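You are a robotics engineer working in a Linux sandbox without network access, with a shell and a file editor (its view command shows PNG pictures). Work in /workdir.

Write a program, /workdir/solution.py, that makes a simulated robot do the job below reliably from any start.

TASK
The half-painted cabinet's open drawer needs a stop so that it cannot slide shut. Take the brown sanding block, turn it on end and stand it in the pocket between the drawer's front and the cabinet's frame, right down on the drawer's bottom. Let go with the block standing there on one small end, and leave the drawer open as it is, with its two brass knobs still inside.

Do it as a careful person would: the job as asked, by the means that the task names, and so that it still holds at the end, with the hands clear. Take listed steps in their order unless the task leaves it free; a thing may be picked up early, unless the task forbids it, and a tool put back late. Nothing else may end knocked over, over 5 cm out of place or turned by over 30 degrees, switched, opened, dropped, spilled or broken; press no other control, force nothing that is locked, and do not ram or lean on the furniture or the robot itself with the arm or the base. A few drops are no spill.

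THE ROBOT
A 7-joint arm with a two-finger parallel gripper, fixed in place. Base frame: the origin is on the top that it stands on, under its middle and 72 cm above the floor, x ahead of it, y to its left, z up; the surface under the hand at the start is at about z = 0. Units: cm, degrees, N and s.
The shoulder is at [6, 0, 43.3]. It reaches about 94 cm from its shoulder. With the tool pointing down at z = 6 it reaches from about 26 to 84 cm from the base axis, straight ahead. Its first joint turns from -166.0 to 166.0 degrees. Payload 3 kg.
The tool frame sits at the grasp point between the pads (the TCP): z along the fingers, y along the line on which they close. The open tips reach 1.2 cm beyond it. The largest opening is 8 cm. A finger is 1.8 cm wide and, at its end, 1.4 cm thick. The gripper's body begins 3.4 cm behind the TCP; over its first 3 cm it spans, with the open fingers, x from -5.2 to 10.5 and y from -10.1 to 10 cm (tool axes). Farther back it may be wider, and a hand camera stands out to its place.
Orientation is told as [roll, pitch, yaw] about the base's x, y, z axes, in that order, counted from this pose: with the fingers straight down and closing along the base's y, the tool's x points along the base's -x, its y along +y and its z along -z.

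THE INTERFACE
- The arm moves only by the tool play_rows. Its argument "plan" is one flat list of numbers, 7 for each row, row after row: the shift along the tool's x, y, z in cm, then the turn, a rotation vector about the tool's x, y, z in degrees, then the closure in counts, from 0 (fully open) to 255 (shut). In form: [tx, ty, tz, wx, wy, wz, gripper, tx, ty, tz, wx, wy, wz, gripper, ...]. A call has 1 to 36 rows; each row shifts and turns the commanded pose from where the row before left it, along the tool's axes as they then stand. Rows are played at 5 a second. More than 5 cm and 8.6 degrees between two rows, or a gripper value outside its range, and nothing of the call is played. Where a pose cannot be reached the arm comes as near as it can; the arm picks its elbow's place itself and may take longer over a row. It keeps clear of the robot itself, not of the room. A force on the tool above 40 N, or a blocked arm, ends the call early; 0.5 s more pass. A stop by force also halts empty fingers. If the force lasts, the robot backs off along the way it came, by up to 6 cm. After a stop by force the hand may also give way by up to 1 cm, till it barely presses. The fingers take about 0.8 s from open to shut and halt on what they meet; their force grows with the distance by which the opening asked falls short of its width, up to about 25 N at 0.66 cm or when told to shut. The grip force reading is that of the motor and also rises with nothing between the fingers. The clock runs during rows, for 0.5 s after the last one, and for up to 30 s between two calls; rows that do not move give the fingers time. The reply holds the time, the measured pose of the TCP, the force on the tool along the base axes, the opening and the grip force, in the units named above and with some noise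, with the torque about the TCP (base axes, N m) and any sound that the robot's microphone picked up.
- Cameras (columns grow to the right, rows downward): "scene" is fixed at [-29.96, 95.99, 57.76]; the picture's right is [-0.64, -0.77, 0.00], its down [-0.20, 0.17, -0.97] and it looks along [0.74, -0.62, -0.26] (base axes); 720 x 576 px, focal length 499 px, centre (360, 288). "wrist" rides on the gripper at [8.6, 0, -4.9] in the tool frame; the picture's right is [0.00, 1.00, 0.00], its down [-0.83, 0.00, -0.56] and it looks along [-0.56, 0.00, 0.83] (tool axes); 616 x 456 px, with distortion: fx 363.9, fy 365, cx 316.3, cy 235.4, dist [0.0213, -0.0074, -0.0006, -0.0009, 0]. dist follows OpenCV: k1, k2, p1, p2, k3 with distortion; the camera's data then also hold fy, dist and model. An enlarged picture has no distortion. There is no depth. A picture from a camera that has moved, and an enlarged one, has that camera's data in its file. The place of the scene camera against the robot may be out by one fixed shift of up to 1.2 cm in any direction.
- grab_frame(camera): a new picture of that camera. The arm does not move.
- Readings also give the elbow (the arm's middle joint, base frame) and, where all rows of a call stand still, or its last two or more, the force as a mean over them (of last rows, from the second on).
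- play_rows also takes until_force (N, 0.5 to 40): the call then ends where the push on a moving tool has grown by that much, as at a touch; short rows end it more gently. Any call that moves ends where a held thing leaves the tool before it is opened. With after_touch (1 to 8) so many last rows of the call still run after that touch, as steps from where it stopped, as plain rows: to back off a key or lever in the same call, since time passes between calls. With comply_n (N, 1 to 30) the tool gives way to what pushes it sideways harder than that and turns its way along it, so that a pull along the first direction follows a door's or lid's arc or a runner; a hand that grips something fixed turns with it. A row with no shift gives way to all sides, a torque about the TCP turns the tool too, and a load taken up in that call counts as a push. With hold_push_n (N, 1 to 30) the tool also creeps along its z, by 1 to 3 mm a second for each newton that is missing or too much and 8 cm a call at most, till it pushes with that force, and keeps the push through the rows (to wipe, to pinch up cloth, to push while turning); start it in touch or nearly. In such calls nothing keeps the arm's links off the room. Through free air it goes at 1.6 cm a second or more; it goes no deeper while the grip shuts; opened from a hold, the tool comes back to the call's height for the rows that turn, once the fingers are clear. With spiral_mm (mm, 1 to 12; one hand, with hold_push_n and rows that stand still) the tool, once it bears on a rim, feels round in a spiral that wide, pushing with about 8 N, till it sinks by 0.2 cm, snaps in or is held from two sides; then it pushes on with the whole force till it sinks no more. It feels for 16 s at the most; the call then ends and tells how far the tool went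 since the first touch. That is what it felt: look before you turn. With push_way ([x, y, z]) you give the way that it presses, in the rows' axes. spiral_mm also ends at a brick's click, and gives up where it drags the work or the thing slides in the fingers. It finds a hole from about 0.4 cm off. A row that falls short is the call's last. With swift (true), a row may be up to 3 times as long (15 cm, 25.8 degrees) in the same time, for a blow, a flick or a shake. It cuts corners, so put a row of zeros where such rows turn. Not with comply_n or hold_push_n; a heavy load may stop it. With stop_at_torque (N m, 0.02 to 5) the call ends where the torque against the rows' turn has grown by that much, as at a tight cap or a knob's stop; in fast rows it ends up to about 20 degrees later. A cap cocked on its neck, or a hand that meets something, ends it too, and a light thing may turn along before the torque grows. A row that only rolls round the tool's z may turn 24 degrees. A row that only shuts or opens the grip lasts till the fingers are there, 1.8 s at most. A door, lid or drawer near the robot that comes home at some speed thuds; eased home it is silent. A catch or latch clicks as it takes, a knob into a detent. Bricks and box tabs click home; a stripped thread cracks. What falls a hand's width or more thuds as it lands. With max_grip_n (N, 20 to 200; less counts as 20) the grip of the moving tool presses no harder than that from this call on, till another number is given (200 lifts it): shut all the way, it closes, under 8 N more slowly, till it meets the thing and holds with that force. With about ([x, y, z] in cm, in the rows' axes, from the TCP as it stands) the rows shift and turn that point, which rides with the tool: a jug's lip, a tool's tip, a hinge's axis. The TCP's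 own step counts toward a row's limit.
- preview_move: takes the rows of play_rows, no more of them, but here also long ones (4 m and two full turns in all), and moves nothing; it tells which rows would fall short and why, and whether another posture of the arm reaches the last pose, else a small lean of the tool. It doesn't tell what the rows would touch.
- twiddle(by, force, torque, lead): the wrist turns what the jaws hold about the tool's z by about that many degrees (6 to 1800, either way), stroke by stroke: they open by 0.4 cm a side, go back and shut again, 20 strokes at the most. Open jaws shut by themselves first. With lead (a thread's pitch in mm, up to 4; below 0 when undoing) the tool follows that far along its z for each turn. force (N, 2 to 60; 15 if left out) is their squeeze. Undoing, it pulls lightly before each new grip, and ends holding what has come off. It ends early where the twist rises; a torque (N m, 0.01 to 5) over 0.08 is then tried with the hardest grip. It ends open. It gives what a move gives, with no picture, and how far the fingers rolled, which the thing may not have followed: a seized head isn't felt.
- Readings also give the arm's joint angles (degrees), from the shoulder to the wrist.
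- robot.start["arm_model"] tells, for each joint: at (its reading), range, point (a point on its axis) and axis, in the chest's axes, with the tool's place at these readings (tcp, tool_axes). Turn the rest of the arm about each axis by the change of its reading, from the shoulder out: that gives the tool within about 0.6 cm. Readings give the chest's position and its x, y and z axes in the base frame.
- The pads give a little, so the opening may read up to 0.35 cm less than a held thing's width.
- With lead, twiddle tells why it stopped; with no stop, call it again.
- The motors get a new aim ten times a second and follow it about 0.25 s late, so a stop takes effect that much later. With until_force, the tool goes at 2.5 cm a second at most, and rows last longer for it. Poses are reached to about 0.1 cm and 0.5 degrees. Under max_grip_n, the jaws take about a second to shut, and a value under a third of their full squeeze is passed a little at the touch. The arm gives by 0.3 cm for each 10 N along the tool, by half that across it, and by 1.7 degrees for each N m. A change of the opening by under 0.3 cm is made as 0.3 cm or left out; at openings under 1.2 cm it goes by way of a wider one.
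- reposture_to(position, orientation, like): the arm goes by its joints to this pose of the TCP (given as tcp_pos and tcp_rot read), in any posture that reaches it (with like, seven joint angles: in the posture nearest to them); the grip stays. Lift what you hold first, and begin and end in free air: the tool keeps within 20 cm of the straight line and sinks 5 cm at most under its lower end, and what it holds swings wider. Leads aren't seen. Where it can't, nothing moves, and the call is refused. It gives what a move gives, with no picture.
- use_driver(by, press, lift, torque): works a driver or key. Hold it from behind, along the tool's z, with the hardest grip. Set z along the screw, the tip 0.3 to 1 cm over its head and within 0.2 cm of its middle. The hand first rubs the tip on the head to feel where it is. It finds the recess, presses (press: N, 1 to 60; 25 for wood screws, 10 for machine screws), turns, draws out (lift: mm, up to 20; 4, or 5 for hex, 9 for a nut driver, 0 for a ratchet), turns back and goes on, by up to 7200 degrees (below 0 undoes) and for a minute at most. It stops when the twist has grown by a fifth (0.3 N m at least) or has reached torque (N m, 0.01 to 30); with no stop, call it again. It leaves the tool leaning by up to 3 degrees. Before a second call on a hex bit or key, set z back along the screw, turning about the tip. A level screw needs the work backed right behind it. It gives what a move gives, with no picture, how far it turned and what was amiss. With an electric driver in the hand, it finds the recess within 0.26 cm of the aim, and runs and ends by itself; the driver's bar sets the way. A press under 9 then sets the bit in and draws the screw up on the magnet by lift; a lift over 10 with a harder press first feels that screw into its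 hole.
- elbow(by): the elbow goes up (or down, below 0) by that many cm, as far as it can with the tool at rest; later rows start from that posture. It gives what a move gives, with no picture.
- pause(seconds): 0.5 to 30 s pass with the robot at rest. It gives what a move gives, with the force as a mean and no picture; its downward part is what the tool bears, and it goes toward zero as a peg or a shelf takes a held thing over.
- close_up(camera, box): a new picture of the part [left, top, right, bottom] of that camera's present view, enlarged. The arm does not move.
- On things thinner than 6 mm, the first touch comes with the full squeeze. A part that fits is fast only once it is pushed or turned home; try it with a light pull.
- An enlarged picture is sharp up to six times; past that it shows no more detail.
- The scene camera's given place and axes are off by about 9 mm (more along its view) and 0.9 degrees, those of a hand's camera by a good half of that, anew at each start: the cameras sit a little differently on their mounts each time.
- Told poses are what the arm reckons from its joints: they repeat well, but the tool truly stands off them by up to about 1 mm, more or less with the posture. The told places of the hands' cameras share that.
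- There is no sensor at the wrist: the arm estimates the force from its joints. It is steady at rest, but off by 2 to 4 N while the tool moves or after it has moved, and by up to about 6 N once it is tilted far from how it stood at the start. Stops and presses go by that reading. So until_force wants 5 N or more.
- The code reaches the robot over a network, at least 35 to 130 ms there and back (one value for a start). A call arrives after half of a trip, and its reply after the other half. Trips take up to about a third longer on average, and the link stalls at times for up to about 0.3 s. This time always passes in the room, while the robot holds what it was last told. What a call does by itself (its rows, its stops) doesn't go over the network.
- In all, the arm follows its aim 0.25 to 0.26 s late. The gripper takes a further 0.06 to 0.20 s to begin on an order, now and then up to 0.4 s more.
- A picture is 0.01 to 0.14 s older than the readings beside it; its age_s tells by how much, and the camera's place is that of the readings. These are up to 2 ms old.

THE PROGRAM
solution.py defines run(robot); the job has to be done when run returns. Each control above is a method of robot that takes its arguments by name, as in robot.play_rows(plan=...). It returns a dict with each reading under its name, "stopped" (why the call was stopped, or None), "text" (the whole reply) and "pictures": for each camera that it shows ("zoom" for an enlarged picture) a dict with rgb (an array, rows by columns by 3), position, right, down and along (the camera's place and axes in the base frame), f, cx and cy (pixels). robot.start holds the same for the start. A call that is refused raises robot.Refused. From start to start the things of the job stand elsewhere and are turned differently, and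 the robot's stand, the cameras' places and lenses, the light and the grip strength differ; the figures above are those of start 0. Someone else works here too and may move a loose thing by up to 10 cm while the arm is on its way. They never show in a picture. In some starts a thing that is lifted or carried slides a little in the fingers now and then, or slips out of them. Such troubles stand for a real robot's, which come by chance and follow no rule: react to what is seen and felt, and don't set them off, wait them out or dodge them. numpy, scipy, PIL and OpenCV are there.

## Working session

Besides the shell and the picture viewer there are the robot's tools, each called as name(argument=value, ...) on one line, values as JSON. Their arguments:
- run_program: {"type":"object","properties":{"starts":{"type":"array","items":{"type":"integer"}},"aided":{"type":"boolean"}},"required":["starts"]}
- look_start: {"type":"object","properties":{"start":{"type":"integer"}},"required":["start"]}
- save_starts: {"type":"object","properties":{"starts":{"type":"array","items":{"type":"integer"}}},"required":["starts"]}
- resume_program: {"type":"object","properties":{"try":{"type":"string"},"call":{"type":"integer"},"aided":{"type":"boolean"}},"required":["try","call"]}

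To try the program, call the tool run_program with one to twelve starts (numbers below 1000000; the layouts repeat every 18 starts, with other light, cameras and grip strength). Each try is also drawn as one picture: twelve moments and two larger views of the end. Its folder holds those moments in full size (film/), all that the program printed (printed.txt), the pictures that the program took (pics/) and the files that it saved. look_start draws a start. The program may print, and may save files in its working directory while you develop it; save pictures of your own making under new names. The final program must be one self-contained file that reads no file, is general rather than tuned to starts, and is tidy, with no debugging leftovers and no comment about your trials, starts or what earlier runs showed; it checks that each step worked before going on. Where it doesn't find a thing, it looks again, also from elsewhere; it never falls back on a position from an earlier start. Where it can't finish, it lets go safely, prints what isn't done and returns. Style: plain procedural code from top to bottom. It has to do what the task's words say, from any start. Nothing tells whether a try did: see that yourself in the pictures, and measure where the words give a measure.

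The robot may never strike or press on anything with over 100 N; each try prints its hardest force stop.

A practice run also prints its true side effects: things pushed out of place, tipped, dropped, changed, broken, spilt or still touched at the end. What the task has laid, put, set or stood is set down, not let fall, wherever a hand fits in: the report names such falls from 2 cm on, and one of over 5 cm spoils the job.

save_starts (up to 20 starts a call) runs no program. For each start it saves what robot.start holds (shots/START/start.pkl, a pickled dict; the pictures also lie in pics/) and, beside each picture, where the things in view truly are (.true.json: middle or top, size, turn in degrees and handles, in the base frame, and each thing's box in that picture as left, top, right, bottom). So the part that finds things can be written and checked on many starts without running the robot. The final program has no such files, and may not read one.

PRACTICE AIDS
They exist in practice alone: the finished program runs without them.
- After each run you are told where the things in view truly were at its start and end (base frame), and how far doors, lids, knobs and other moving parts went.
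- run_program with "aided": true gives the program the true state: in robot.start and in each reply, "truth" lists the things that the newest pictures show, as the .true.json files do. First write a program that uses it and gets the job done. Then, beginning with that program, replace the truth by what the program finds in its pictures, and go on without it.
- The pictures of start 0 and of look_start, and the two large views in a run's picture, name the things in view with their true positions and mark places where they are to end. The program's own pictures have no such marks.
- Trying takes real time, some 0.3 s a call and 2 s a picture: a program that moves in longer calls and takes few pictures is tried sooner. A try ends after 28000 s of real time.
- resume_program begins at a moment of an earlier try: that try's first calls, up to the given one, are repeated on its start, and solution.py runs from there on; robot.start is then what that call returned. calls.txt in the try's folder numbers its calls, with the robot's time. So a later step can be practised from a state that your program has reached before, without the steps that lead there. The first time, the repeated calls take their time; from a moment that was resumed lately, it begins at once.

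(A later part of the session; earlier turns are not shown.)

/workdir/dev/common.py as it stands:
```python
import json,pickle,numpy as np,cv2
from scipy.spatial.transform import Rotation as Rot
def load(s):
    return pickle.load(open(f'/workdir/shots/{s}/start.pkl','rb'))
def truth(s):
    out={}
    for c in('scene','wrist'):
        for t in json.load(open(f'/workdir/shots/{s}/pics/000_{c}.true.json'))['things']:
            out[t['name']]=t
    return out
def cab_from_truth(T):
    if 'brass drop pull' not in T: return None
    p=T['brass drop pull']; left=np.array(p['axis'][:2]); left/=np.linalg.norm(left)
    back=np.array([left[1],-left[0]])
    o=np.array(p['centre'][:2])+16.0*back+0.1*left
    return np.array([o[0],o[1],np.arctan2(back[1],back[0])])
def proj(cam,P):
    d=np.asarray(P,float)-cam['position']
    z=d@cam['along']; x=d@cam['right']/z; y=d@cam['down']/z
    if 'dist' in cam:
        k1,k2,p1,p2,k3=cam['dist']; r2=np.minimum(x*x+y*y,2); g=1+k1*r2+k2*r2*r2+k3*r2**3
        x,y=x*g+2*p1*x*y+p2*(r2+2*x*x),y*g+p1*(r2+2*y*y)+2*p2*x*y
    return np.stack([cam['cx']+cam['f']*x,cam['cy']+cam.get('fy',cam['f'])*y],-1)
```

```bash
cd /workdir/runs/002_start0; ls . pics film; cat calls.txt | cut -c1-150; cut -c1-330 printed.txt
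```

```text
.:
calls.txt
film
film.png
pics
pics.pkl
printed.txt
solution.py

film:
00_0s.png
01_0s.png
02_7s.png
03_7s.png
04_7s.png
05_7s.png
06_13s.png
07_13s.png
08_13s.png
09_13s.png
10_18s.png
11_18s.png

pics:
000_scene.json
000_scene.png
000_wrist.json
000_wrist.png
003_wrist.json
003_wrist.png
006_wrist.json
006_wrist.png
008_zoom.json
008_zoom.png
011_zoom.json
011_zoom.png
013_wrist.json
013_wrist.png
016_wrist.json
016_wrist.png
019_wrist.json
019_wrist.png
023_wrist.json
023_wrist.png
026_wrist.json
026_wrist.png
1 0.1 s preview_move
2 1.4 s play_rows
3 1.5 s grab_frame
4 1.5 s preview_move
5 2.7 s play_rows
6 2.7 s grab_frame
7 4.3 s reposture_to
8 4.3 s close_up
9 7.3 s reposture_to
10 7.3 s close_up
11 9.4 s reposture_to
12 9.4 s grab_frame
13 9.5 s preview_move
14 10.4 s play_rows
15 10.5 s grab_frame
16 10.5 s preview_move
17 11.5 s play_rows
18 11.6 s grab_frame
19 11.6 s preview_move
20 13.3 s play_rows
21 13.4 s grab_frame
22 13.4 s preview_move
23 15.1 s play_rows
24 15.2 s grab_frame
25 16.6 s elbow
26 16.6 s preview_move
27 18.1 s play_rows
{'stopped': None, 'text': 'every row is in reach', 'every row is in reach': '', 'truth': [{'name': 'sanding block', 'centre': [37.3, 63.5, 1.5], 'size': [11.0, 6.2, 3.0], 'yaw': -136.0, 'tilt': 0, 'foot_top_z': [0.0, 3.0]}, {'name': 'drawer', 'top': [46.5, 35.2, 42.4], 'size': [30.0, 10.4], 'yaw': -90.0}, {'name': 'wet paint bru
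line clock: 1.4 | tcp_pos: [39.94, 35.08, 72.05] | tcp_rot: [0.0, 19.9, -0.1] | ft_force: [-0.6, 1.2, 0.9] | wrist_torque: [0.04, -0.2, 0.16] | opening: 7.99 | grasp_force: 0.1 | joint angles: [29.5, 6.0, 11.0, 66.1, 13.8, 122.5, 46.6] | elbow: [15.08, 7.0, 73.9] | joints allow a turn about the tool's z of: [70.0, -250.0] | ches
pic dict_keys(['stopped', 'text', 'taken', 'truth', 'pictures']) taken
{'stopped': None, 'text': 'every row is in reach', 'every row is in reach': '', 'truth': [{'name': 'sanding block', 'centre': [37.3, 63.5, 1.5], 'size': [11.0, 6.2, 3.0], 'yaw': -136.0, 'tilt': 0, 'foot_top_z': [0.0, 3.0]}, {'name': 'drawer', 'top': [46.5, 35.2, 42.4], 'size': [30.0, 10.4], 'yaw': -90.0}, {'name': 'wet paint bru
line clock: 2.7 | tcp_pos: [46.0, 34.94, 65.97] | tcp_rot: [0.1, 0.3, 0.1] | ft_force: [-0.9, 0.1, 1.0] | wrist_torque: [-0.14, -0.07, 0.17] | opening: 7.99 | grasp_force: 0.1 | joint angles: [29.6, -2.6, 11.0, 87.7, 0.7, 95.0, 40.6] | elbow: [11.0, 4.69, 75.19] | joints allow a turn about the tool's z of: [70.0, -250.0] | chest
pic dict_keys(['stopped', 'text', 'taken', 'truth', 'pictures']) taken
rep clock: 4.3 | tcp_pos: [9.94, 61.98, 50.02] | tcp_rot: [-0.3, -0.1, 49.7] | ft_force: [-0.1, 1.0, 0.2] | wrist_torque: [-0.1, 0.0, 0.24] | opening: 7.99 | grasp_force: 0.0 | joint angles: [55.0, 13.1, 35.1, 94.0, -8.0, 75.4, 41.8] | elbow: [10.01, 14.0, 72.6] | chest position: [-0.03, -0.0, 43.31] | chest axes: [[1.0, 0.0004,
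rep clock: 7.3 | tcp_pos: [10.01, 61.97, 50.03] | tcp_rot: [0.1, 0.0, 140.2] | ft_force: [-0.1, -0.2, 0.9] | wrist_torque: [0.04, 0.03, 0.34] | opening: 7.99 | grasp_force: 0.0 | joint angles: [71.5, 11.4, 16.4, 94.0, -3.3, 75.2, -51.8] | elbow: [8.2, 13.99, 72.69] | chest position: [-0.02, -0.0, 43.31] | chest axes: [[1.0, 0.0,
rep clock: 9.4 | tcp_pos: [21.94, 60.0, 38.03] | tcp_rot: [0.1, 19.8, 70.0] | ft_force: [0.6, 0.0, 0.1] | wrist_torque: [-0.15, -0.04, 0.31] | opening: 7.99 | grasp_force: 0.1 | joint angles: [98.2, 31.3, -30.6, 83.8, 15.0, 89.1, -4.3] | elbow: [7.01, 22.9, 66.61] | chest position: [-0.02, -0.0, 43.31] | chest axes: [[1.0, 0.0, 
pic dict_keys(['stopped', 'text', 'taken', 'truth', 'pictures']) taken
{'stopped': None, 'text': 'every row is in reach', 'every row is in reach': '', 'truth': [{'name': 'sanding block', 'centre': [37.3, 63.5, 1.5], 'size': [11.0, 6.2, 3.0], 'yaw': -136.0, 'tilt': 0, 'foot_top_z': [0.0, 3.0]}, {'name': 'brass drop pull', 'centre': [36.0, 35.1, 44.4], 'moves': 'turns', 'axis': [0.0, 1.0, 0.0], 'pivo
line clock: 10.4 | tcp_pos: [16.07, 62.02, 37.96] | tcp_rot: [-0.3, 20.4, 69.8] | ft_force: [1.3, 1.3, 0.1] | wrist_torque: [-0.23, 0.14, 0.2] | opening: 7.99 | grasp_force: 0.0 | joint angles: [100.6, 32.6, -27.6, 81.0, 15.7, 90.5, 1.5] | elbow: [5.53, 23.48, 66.01] | joints allow a turn about the tool's z of: [130.0, -220.0] |
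pic dict_keys(['stopped', 'text', 'taken', 'truth', 'pictures']) taken
{'stopped': None, 'text': 'every row is in reach', 'every row is in reach': '', 'truth': [{'name': 'sanding block', 'centre': [37.3, 63.5, 1.5], 'size': [11.0, 6.2, 3.0], 'yaw': -136.0, 'tilt': 0, 'foot_top_z': [0.0, 3.0]}, {'name': 'brass drop pull', 'centre': [36.0, 35.1, 44.4], 'moves': 'turns', 'axis': [0.0, 1.0, 0.0], 'pivo
line clock: 11.5 | tcp_pos: [20.93, 66.98, 37.96] | tcp_rot: [0.3, 19.8, 70.2] | ft_force: [1.1, 0.8, 1.1] | wrist_torque: [-0.04, 0.07, 0.22] | opening: 7.99 | grasp_force: 0.0 | joint angles: [90.7, 46.9, -25.3, 56.6, 18.5, 99.7, -0.7] | elbow: [9.19, 28.19, 59.5] | joints allow a turn about the tool's z of: [130.0, -220.0] | 
pic dict_keys(['stopped', 'text', 'taken', 'truth', 'pictures']) taken
{'stopped': None, 'text': 'every row is in reach', 'every row is in reach': '', 'truth': [{'name': 'sanding block', 'centre': [37.3, 63.5, 1.5], 'size': [11.0, 6.2, 3.0], 'yaw': -136.0, 'tilt': 0, 'foot_top_z': [0.0, 3.0]}, {'name': 'brass drop pull', 'centre': [36.0, 35.1, 44.4], 'moves': 'turns', 'axis': [0.0, 1.0, 0.0], 'pivo
line clock: 13.3 | tcp_pos: [21.08, 59.93, 20.06] | tcp_rot: [0.0, 0.0, 69.8] | ft_force: [0.8, 0.5, -1.0] | wrist_torque: [0.05, 0.11, 0.12] | opening: 7.99 | grasp_force: 0.0 | joint angles: [101.3, 34.0, -26.3, 111.3, 22.7, 39.8, -8.7] | elbow: [4.9, 24.0, 65.4] | joints allow a turn about the tool's z of: [150.0, -250.0] | c
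pic dict_keys(['stopped', 'text', 'taken', 'truth', 'pictures']) taken
{'stopped': None, 'text': 'every row is in reach', 'every row is in reach': '', 'truth': [{'name': 'sanding block', 'centre': [37.3, 63.5, 1.5], 'size': [11.0, 6.2, 3.0], 'yaw': -136.0, 'tilt': 0, 'foot_top_z': [0.0, 3.0]}, {'name': 'teal paint jar lid', 'centre': [22.5, 57.5, 0.7], 'size': [9.4, 9.4, 1.4], 'yaw': -90.0, 'tilt':
line clock: 15.1 | tcp_pos: [37.03, 63.08, 17.99] | tcp_rot: [0.1, 0.1, 44.3] | ft_force: [0.9, 1.0, 1.5] | wrist_torque: [-0.21, 0.03, 0.26] | opening: 7.99 | grasp_force: 0.1 | joint angles: [88.1, 50.6, -30.1, 87.6, 30.5, 50.2, 2.9] | elbow: [11.12, 28.82, 57.9] | joints allow a turn about the tool's z of: [130.0, -250.0] | c
pic dict_keys(['stopped', 'text', 'taken', 'truth', 'pictures']) taken
elbow clock: 16.6 | tcp_pos: [36.97, 63.15, 18.01] | tcp_rot: [-0.1, -0.1, 44.4] | ft_force: [0.4, 0.4, 0.8] | wrist_torque: [0.07, -0.02, 0.34] | opening: 7.99 | grasp_force: 0.0 | joint angles: [104.7, 64.0, -55.4, 85.3, 57.0, 61.7, -8.2] | elbow: [4.8, 31.19, 53.03] | chest position: [-0.02, -0.0, 43.31] | chest axes: [[1.0, 
{'stopped': None, 'text': 'every row is in reach', 'every row is in reach': '', 'truth': [{'name': 'sanding block', 'centre': [37.3, 63.5, 1.5], 'size': [11.0, 6.2, 3.0], 'yaw': -136.0, 'tilt': 0, 'foot_top_z': [0.0, 3.0]}, {'name': 'teal paint jar', 'centre': [34.0, 47.0, 4.4], 'size': [9.0, 9.0, 8.8], 'yaw': -110.0, 'tilt': 0,
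line clock: 18.1 | tcp_pos: [21.07, 60.03, 20.04] | tcp_rot: [0.1, -0.1, 70.1] | ft_force: [0.7, 1.5, 0.9] | wrist_torque: [-0.04, -0.01, 0.13] | opening: 7.99 | grasp_force: 0.1 | joint angles: [127.5, 50.9, -57.2, 108.1, 54.5, 53.4, -26.8] | elbow: [-5.19, 25.89, 59.79] | joints allow a turn about the tool's z of: [150.0, -250
```

View /workdir/runs/002_start0/film.png

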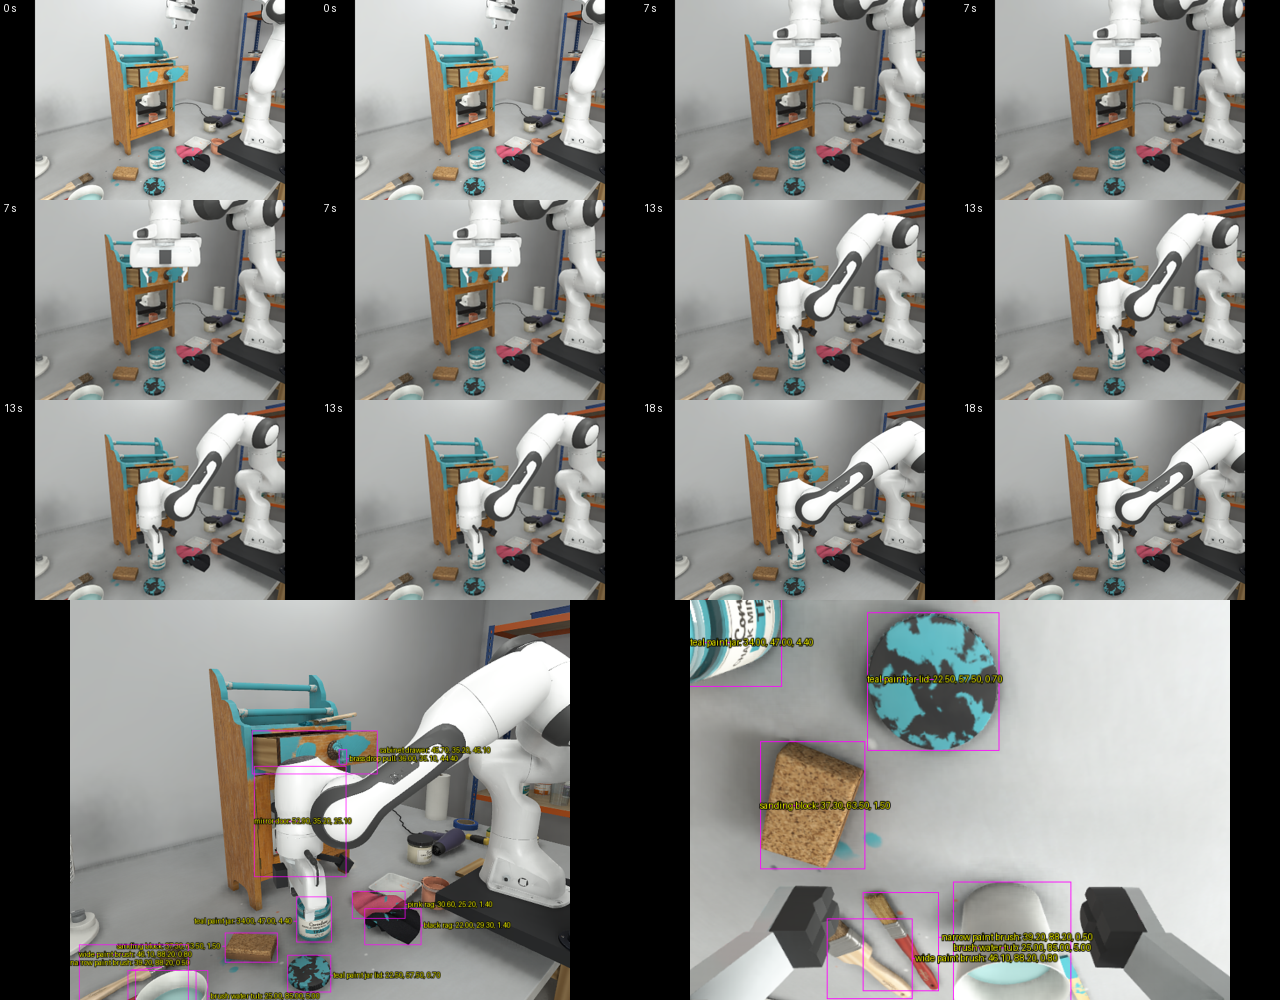

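```bash
cd /workdir/runs/002_start0; cat pics/008_zoom.json; python3 -c "
from PIL import Image
a=[Image.open(f'pics/{n}.png') for n in('008_zoom','011_zoom')];print(a[0].size)
M=Image.new('RGB',(a[0].width*2,a[0].height));M.paste(a[0],(0,0));M.paste(a[1],(a[0].width,0));M.save('/workdir/pics/a.png')
w,h=616,456
M=Image.new('RGB',(w*3,h*2))
for i,n in enumerate(('003','006','013','016','019','026')): M.paste(Image.open(f'pics/{n}_wrist.png'),((i%3)*w,(i//3)*h))
M.save('/workdir/pics/b.png')
"
```

```text
{"position": [-29.96, 95.99, 57.76], "right": [-0.6416, -0.767, 0.0], "down": [-0.2006, 0.1678, -0.9652], "along": [0.7404, -0.6193, -0.2615], "f": 898.0, "cx": 360.0, "cy": 518.4, "age_s": 0.073}(720, 576)
```

View /workdir/pics/a.png

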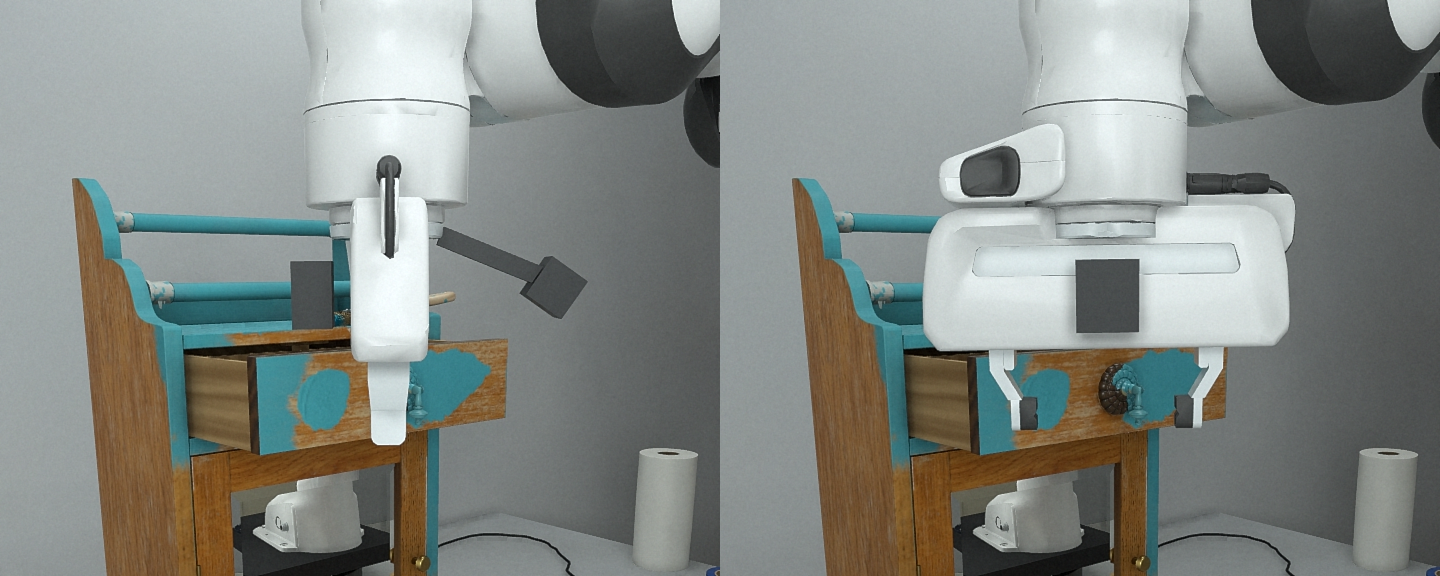

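View /workdir/pics/b.png

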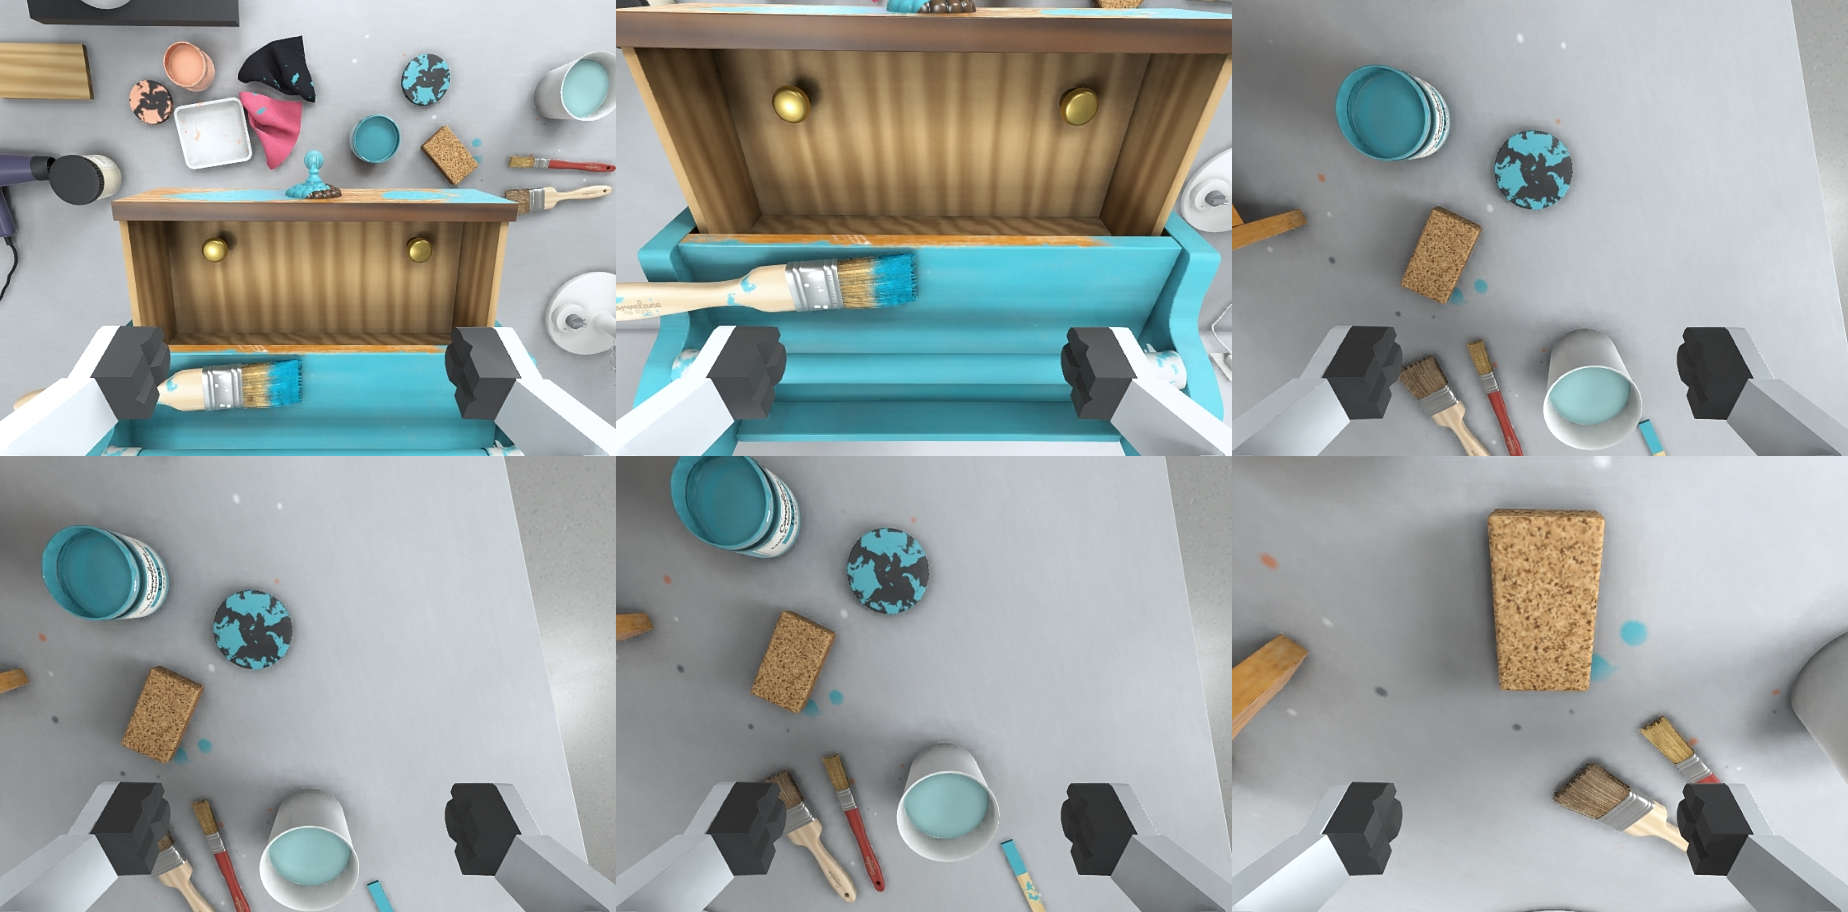

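save_starts(starts=[18,19,20,21,22,23,24,25,26,27,28,29,30,31,32,33,34,35])

```text
shots/18: start.pkl, pics/000_scene.true.json, pics/000_wrist.true.json
shots/19: start.pkl, pics/000_scene.true.json, pics/000_wrist.true.json
shots/20: start.pkl, pics/000_scene.true.json, pics/000_wrist.true.json
shots/21: start.pkl, pics/000_scene.true.json, pics/000_wrist.true.json
shots/22: start.pkl, pics/000_scene.true.json, pics/000_wrist.true.json
shots/23: start.pkl, pics/000_scene.true.json, pics/000_wrist.true.json
shots/24: start.pkl, pics/000_scene.true.json, pics/000_wrist.true.json
shots/25: start.pkl, pics/000_scene.true.json, pics/000_wrist.true.json
shots/26: start.pkl, pics/000_scene.true.json, pics/000_wrist.true.json
shots/27: start.pkl, pics/000_scene.true.json, pics/000_wrist.true.json
shots/28: start.pkl, pics/000_scene.true.json, pics/000_wrist.true.json
shots/29: start.pkl, pics/000_scene.true.json, pics/000_wrist.true.json
shots/30: start.pkl, pics/000_scene.true.json, pics/000_wrist.true.json
shots/31: start.pkl, pics/000_scene.true.json, pics/000_wrist.true.json
shots/32: start.pkl, pics/000_scene.true.json, pics/000_wrist.true.json
shots/33: start.pkl, pics/000_scene.true.json, pics/000_wrist.true.json
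shots/34: start.pkl, pics/000_scene.true.json, pics/000_wrist.true.json
shots/35: start.pkl, pics/000_scene.true.json, pics/000_wrist.true.json
```

save_starts(starts=[36,37,38,39,40,41,42,43,44,45,46,47,48,49,50,51,52,53])

```text
shots/36: start.pkl, pics/000_scene.true.json, pics/000_wrist.true.json
shots/37: start.pkl, pics/000_scene.true.json, pics/000_wrist.true.json
shots/38: start.pkl, pics/000_scene.true.json, pics/000_wrist.true.json
shots/39: start.pkl, pics/000_scene.true.json, pics/000_wrist.true.json
shots/40: start.pkl, pics/000_scene.true.json, pics/000_wrist.true.json
shots/41: start.pkl, pics/000_scene.true.json, pics/000_wrist.true.json
shots/42: start.pkl, pics/000_scene.true.json, pics/000_wrist.true.json
shots/43: start.pkl, pics/000_scene.true.json, pics/000_wrist.true.json
shots/44: start.pkl, pics/000_scene.true.json, pics/000_wrist.true.json
shots/45: start.pkl, pics/000_scene.true.json, pics/000_wrist.true.json
shots/46: start.pkl, pics/000_scene.true.json, pics/000_wrist.true.json
shots/47: start.pkl, pics/000_scene.true.json, pics/000_wrist.true.json
shots/48: start.pkl, pics/000_scene.true.json, pics/000_wrist.true.json
shots/49: start.pkl, pics/000_scene.true.json, pics/000_wrist.true.json
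shots/50: start.pkl, pics/000_scene.true.json, pics/000_wrist.true.json
shots/51: start.pkl, pics/000_scene.true.json, pics/000_wrist.true.json
shots/52: start.pkl, pics/000_scene.true.json, pics/000_wrist.true.json
shots/53: start.pkl, pics/000_scene.true.json, pics/000_wrist.true.json
```

```bash
cd /workdir/dev; cat > c1.py <<'E'
from common import *
np.set_printoptions(precision=2,suppress=True,linewidth=200)
def hsv(rgb):
    f=cv2.GaussianBlur(rgb.astype(np.float32),(0,0),0.8)
    hi,lo=f.max(2),f.min(2)
    g=f[(hi-lo<0.22*hi)&(lo>50)&(hi<250)]
    gain=np.median(g/g.mean(1,keepdims=True),0)
    return cv2.cvtColor(f/gain/255,cv2.COLOR_RGB2HSV),gain
for s in range(54):
    d=load(s);T=truth(s);cab=cab_from_truth(T)
    b=[t for t in json.load(open(f'../shots/{s}/pics/000_scene.true.json'))['things'] if t['name']=='sanding block'][0]
    h,g=hsv(d['pictures']['scene']['rgb'])
    if 'box' in b:
        l,t,r,bt=b['box']
        c=h[(3*t+bt)//4:(t+3*bt)//4,(3*l+r)//4:(l+3*r)//4].reshape(-1,3)
        st=np.percentile(c,[3,50,97],axis=0).T.ravel()
    else: st=None
    rel=None
    if cab is not None:
        R=Rot.from_euler('z',cab[2]).as_matrix()[:2,:2];rel=np.r_[R.T@(np.array(b['centre'][:2])-cab[:2]),(b['yaw']-np.degrees(cab[2]))%180,R.T@(np.array([6,0])-cab[:2]),R.T@(d['pictures']['scene']['position'][:2]-cab[:2])].round()
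    print(s,st,rel,b['size'][0],d['tcp_pos'][2])
E
python3 c1.py
```

```text
0 [30.99 32.21 33.15  0.44  0.48  0.52  0.64  0.73  0.82] [-15.  28.  44. -46. -35. -82.  61.] 11.0 71.55
1 [27.31 31.62 32.64  0.45  0.49  0.53  0.47  0.63  0.7 ] [-11.  28.  60. -52. -19. -64.  76.] 11.0 65.18
2 [28.78 32.22 33.31  0.43  0.49  0.56  0.26  0.68  0.76] [ -9.  33. 155. -48. -26. -38.  90.] 11.0 65.42
3 [31.16 32.22 33.19  0.45  0.48  0.51  0.68  0.74  0.85] [-13.  30. 132. -46. -30. -70.  79.] 11.0 73.65
4 [27.48 31.13 32.23  0.45  0.5   0.54  0.38  0.53  0.59] [-16.  24.  24. -46. -25. -90.  40.] 11.0 67.22
5 [30.19 31.54 32.66  0.46  0.49  0.52  0.57  0.64  0.7 ] None 11.0 67.94
6 [29.03 32.   32.75  0.29  0.48  0.53  0.49  0.72  0.78] [-12.  29.  50. -48. -21. -14.  92.] 11.0 49.75
7 [28.8  32.12 33.29  0.44  0.49  0.52  0.48  0.67  0.75] [ -9.  33.  54. -48. -26. -62.  76.] 11.0 63.53
8 [28.46 32.62 34.22  0.43  0.49  0.52  0.49  0.71  0.79] [ -9.  29.  55. -48. -21. -65.  81.] 11.0 49.74
9 [28.08 31.7  32.79  0.44  0.49  0.54  0.32  0.67  0.74] [ -11.   25.  141.  -46.   60. -103.   15.] 11.0 71.45
10 [28.48 32.08 33.16  0.45  0.49  0.53  0.45  0.62  0.68] [-16.  30.  24. -46. -25. -80.  70.] 11.0 64.42
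11 [30.84 31.93 32.66  0.46  0.49  0.52  0.58  0.63  0.68] [-16.  32.  86. -46. -30. -21.  90.] 11.0 64.68
12 [31.24 32.36 33.28  0.45  0.48  0.53  0.73  0.81  0.86] [-11.  32. 122. -48. -26. -32.  92.] 11.0 70.12
13 [28.57 31.57 33.26  0.38  0.49  0.53  0.32  0.58  0.63] None 11.0 63.79
14 [28.16 31.93 33.43  0.44  0.49  0.54  0.42  0.63  0.73] [ -10.   30.   44.  -46.  -30. -136.    5.] 11.0 65.44
15 [31.9  32.42 32.96  0.45  0.48  0.53  0.7   0.78  0.84] [-13.  31.  91. -46. -30.  -9. 125.] 11.0 64.65
16 [28.72 31.92 32.9   0.45  0.49  0.55  0.25  0.62  0.67] [ -9.  26. 148. -52. -24. -28.  85.] 11.0 68.15
17 [31.86 32.64 33.29  0.44  0.48  0.54  0.63  0.71  0.77] [-15.  32.  28. -46. -25. -46.  87.] 11.0 71.64
18 [27.91 31.72 32.64  0.45  0.49  0.53  0.54  0.64  0.74] None 11.0 71.86
19 [27.55 31.71 33.43  0.25  0.49  0.55  0.43  0.57  0.65] [-11.  28.  60. -52. -19. -37.  91.] 11.0 64.19
20 [29.75 31.68 33.01  0.45  0.49  0.55  0.31  0.6   0.66] [-10.  33. 155. -48. -26. -13.  90.] 11.0 71.63
21 [27.52 31.6  32.64  0.18  0.49  0.53  0.32  0.62  0.68] [-13.  30. 132. -46. -30. -99.  24.] 11.0 66.04
22 [31.34 32.26 32.9   0.45  0.49  0.53  0.58  0.66  0.71] [-16.  24.  24. -46. -25. -97.  10.] 11.0 66.87
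23 [30.88 31.89 32.78  0.46  0.48  0.52  0.58  0.65  0.71] [-11.  25.  76. -48.  56.  -9. 124.] 11.0 72.64
24 [28.71 32.24 32.95  0.43  0.48  0.52  0.41  0.72  0.79] [-12.  29.  50. -48. -21.  -9. 129.] 11.0 49.66
25 [27.87 31.31 33.05  0.44  0.49  0.53  0.37  0.59  0.71] [  -9.   33.   54.  -48.  -26. -142.    9.] 11.0 71.82
26 [28.25 31.01 33.09  0.45  0.5   0.53  0.38  0.53  0.65] [  -9.   29.   55.  -48.  -21. -105.   23.] 11.0 49.73
27 [ 32.58 184.54 188.85   0.11   0.51   0.73   0.21   0.4    0.7 ] None 11.0 68.32
28 [31.2  32.17 33.07  0.44  0.47  0.51  0.7   0.82  0.88] [-16.  30.  24. -46. -25. -50.  85.] 11.0 73.03
29 [29.35 32.23 33.87  0.3   0.5   0.55  0.39  0.5   0.54] [-16.  32.  86. -46. -30. -52.  89.] 11.0 65.25
30 [31.01 32.17 33.46  0.46  0.49  0.54  0.58  0.64  0.69] [-11.  32. 122. -48. -26. -32.  90.] 11.0 65.87
31 [29.69 32.24 33.27  0.44  0.49  0.53  0.46  0.69  0.75] [-10.  30.  64. -46.  40. -15. 123.] 11.0 64.2
32 [28.04 31.75 33.27  0.44  0.48  0.51  0.53  0.71  0.81] [-10.  30.  44. -46. -30. -56.  83.] 11.0 72.95
33 [27.09 31.67 32.59  0.44  0.48  0.51  0.53  0.72  0.81] [-13.  31.  91. -46. -30. -93.  45.] 11.0 68.26
34 [27.62 31.96 32.53  0.43  0.48  0.53  0.28  0.71  0.76] [ -9.  26. 148. -52. -24. -25.  86.] 11.0 67.22
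35 [31.04 32.11 33.06  0.45  0.49  0.54  0.58  0.68  0.77] [-15.  32.  28. -46. -25. -57.  86.] 11.0 66.73
36 [27.84 31.6  32.66  0.45  0.49  0.53  0.53  0.67  0.75] None 11.0 71.55
37 [27.59 32.22 33.25  0.37  0.49  0.53  0.5   0.7   0.77] [-11.  28.  60. -52. -19. -42.  89.] 11.0 68.75
38 [30.35 32.17 33.22  0.45  0.49  0.53  0.54  0.7   0.76] [-10.  33. 155. -48. -26. -57.  79.] 11.0 69.17
39 [26.94 31.83 32.78  0.18  0.48  0.53  0.37  0.72  0.8 ] [-13.  30. 132. -46. -30. -98.  33.] 11.0 64.68
40 [28.79 32.43 33.4   0.42  0.47  0.52  0.59  0.77  0.83] [-16.  24.  24. -46. -25.  -5.  85.] 11.0 71.56
41 [29.04 30.2  31.33  0.48  0.51  0.54  0.43  0.47  0.52] [-11.  25.  76. -48.  56. -18.  97.] 11.0 64.72
42 [28.54 32.27 34.1   0.36  0.48  0.53  0.51  0.76  0.83] [-12.  29.  50. -48. -21. -21.  95.] 11.0 49.72
43 [28.04 32.06 32.98  0.4   0.49  0.53  0.41  0.68  0.75] [ -9.  33.  54. -48. -26.  -7. 126.] 11.0 73.58
44 [30.52 32.33 32.85  0.35  0.48  0.52  0.55  0.72  0.78] [ -9.  29.  55. -48. -21.  -5.  89.] 11.0 49.75
45 [28.1  31.56 32.54  0.44  0.48  0.54  0.29  0.68  0.75] [-11.  25. 141. -46.  60.  31. 116.] 11.0 65.18
46 [28.3  31.42 32.94  0.45  0.49  0.54  0.39  0.61  0.68] [-16.  30.  24. -46. -25. -80.  67.] 11.0 69.76
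47 [31.34 32.29 33.13  0.46  0.48  0.52  0.64  0.71  0.76] [-16.  32.  86. -46. -30.  -0.  90.] 11.0 70.88
48 [28.59 31.64 39.68  0.29  0.5   0.55  0.36  0.65  0.72] [-11.  32. 122. -48. -26. -97.  35.] 11.0 71.96
49 [30.04 31.73 33.03  0.46  0.49  0.55  0.43  0.7   0.75] [-10.  30.  64. -46.  40. -39. -64.] 11.0 64.82
50 [30.41 31.97 32.99  0.44  0.47  0.5   0.56  0.72  0.8 ] [ -10.   30.   44.  -46.  -30. -101.   86.] 11.0 65.44
51 [29.75 31.9  32.78  0.44  0.48  0.52  0.58  0.67  0.75] None 11.0 66.99
52 [28.61 32.29 33.6   0.46  0.5   0.55  0.26  0.62  0.67] [ -9.  26. 148. -52. -24. -11.  85.] 11.0 70.0
53 [28.42 32.12 32.74  0.44  0.48  0.51  0.47  0.67  0.74] [-15.  32.  28. -46. -25. -75.  77.] 11.0 71.27
```

```bash
cd /workdir; python3 -c "
from PIL import Image
w,h=480,384
M=Image.new('RGB',(w*3,h*2))
for i,s in enumerate((27,45,49,25,22,41)):
    M.paste(Image.open(f'shots/{s}/pics/000_scene.png').resize((w,h)),((i%3)*w,(i//3)*h))
M.save('pics/a.png')
"
```

```text
(no output)
```

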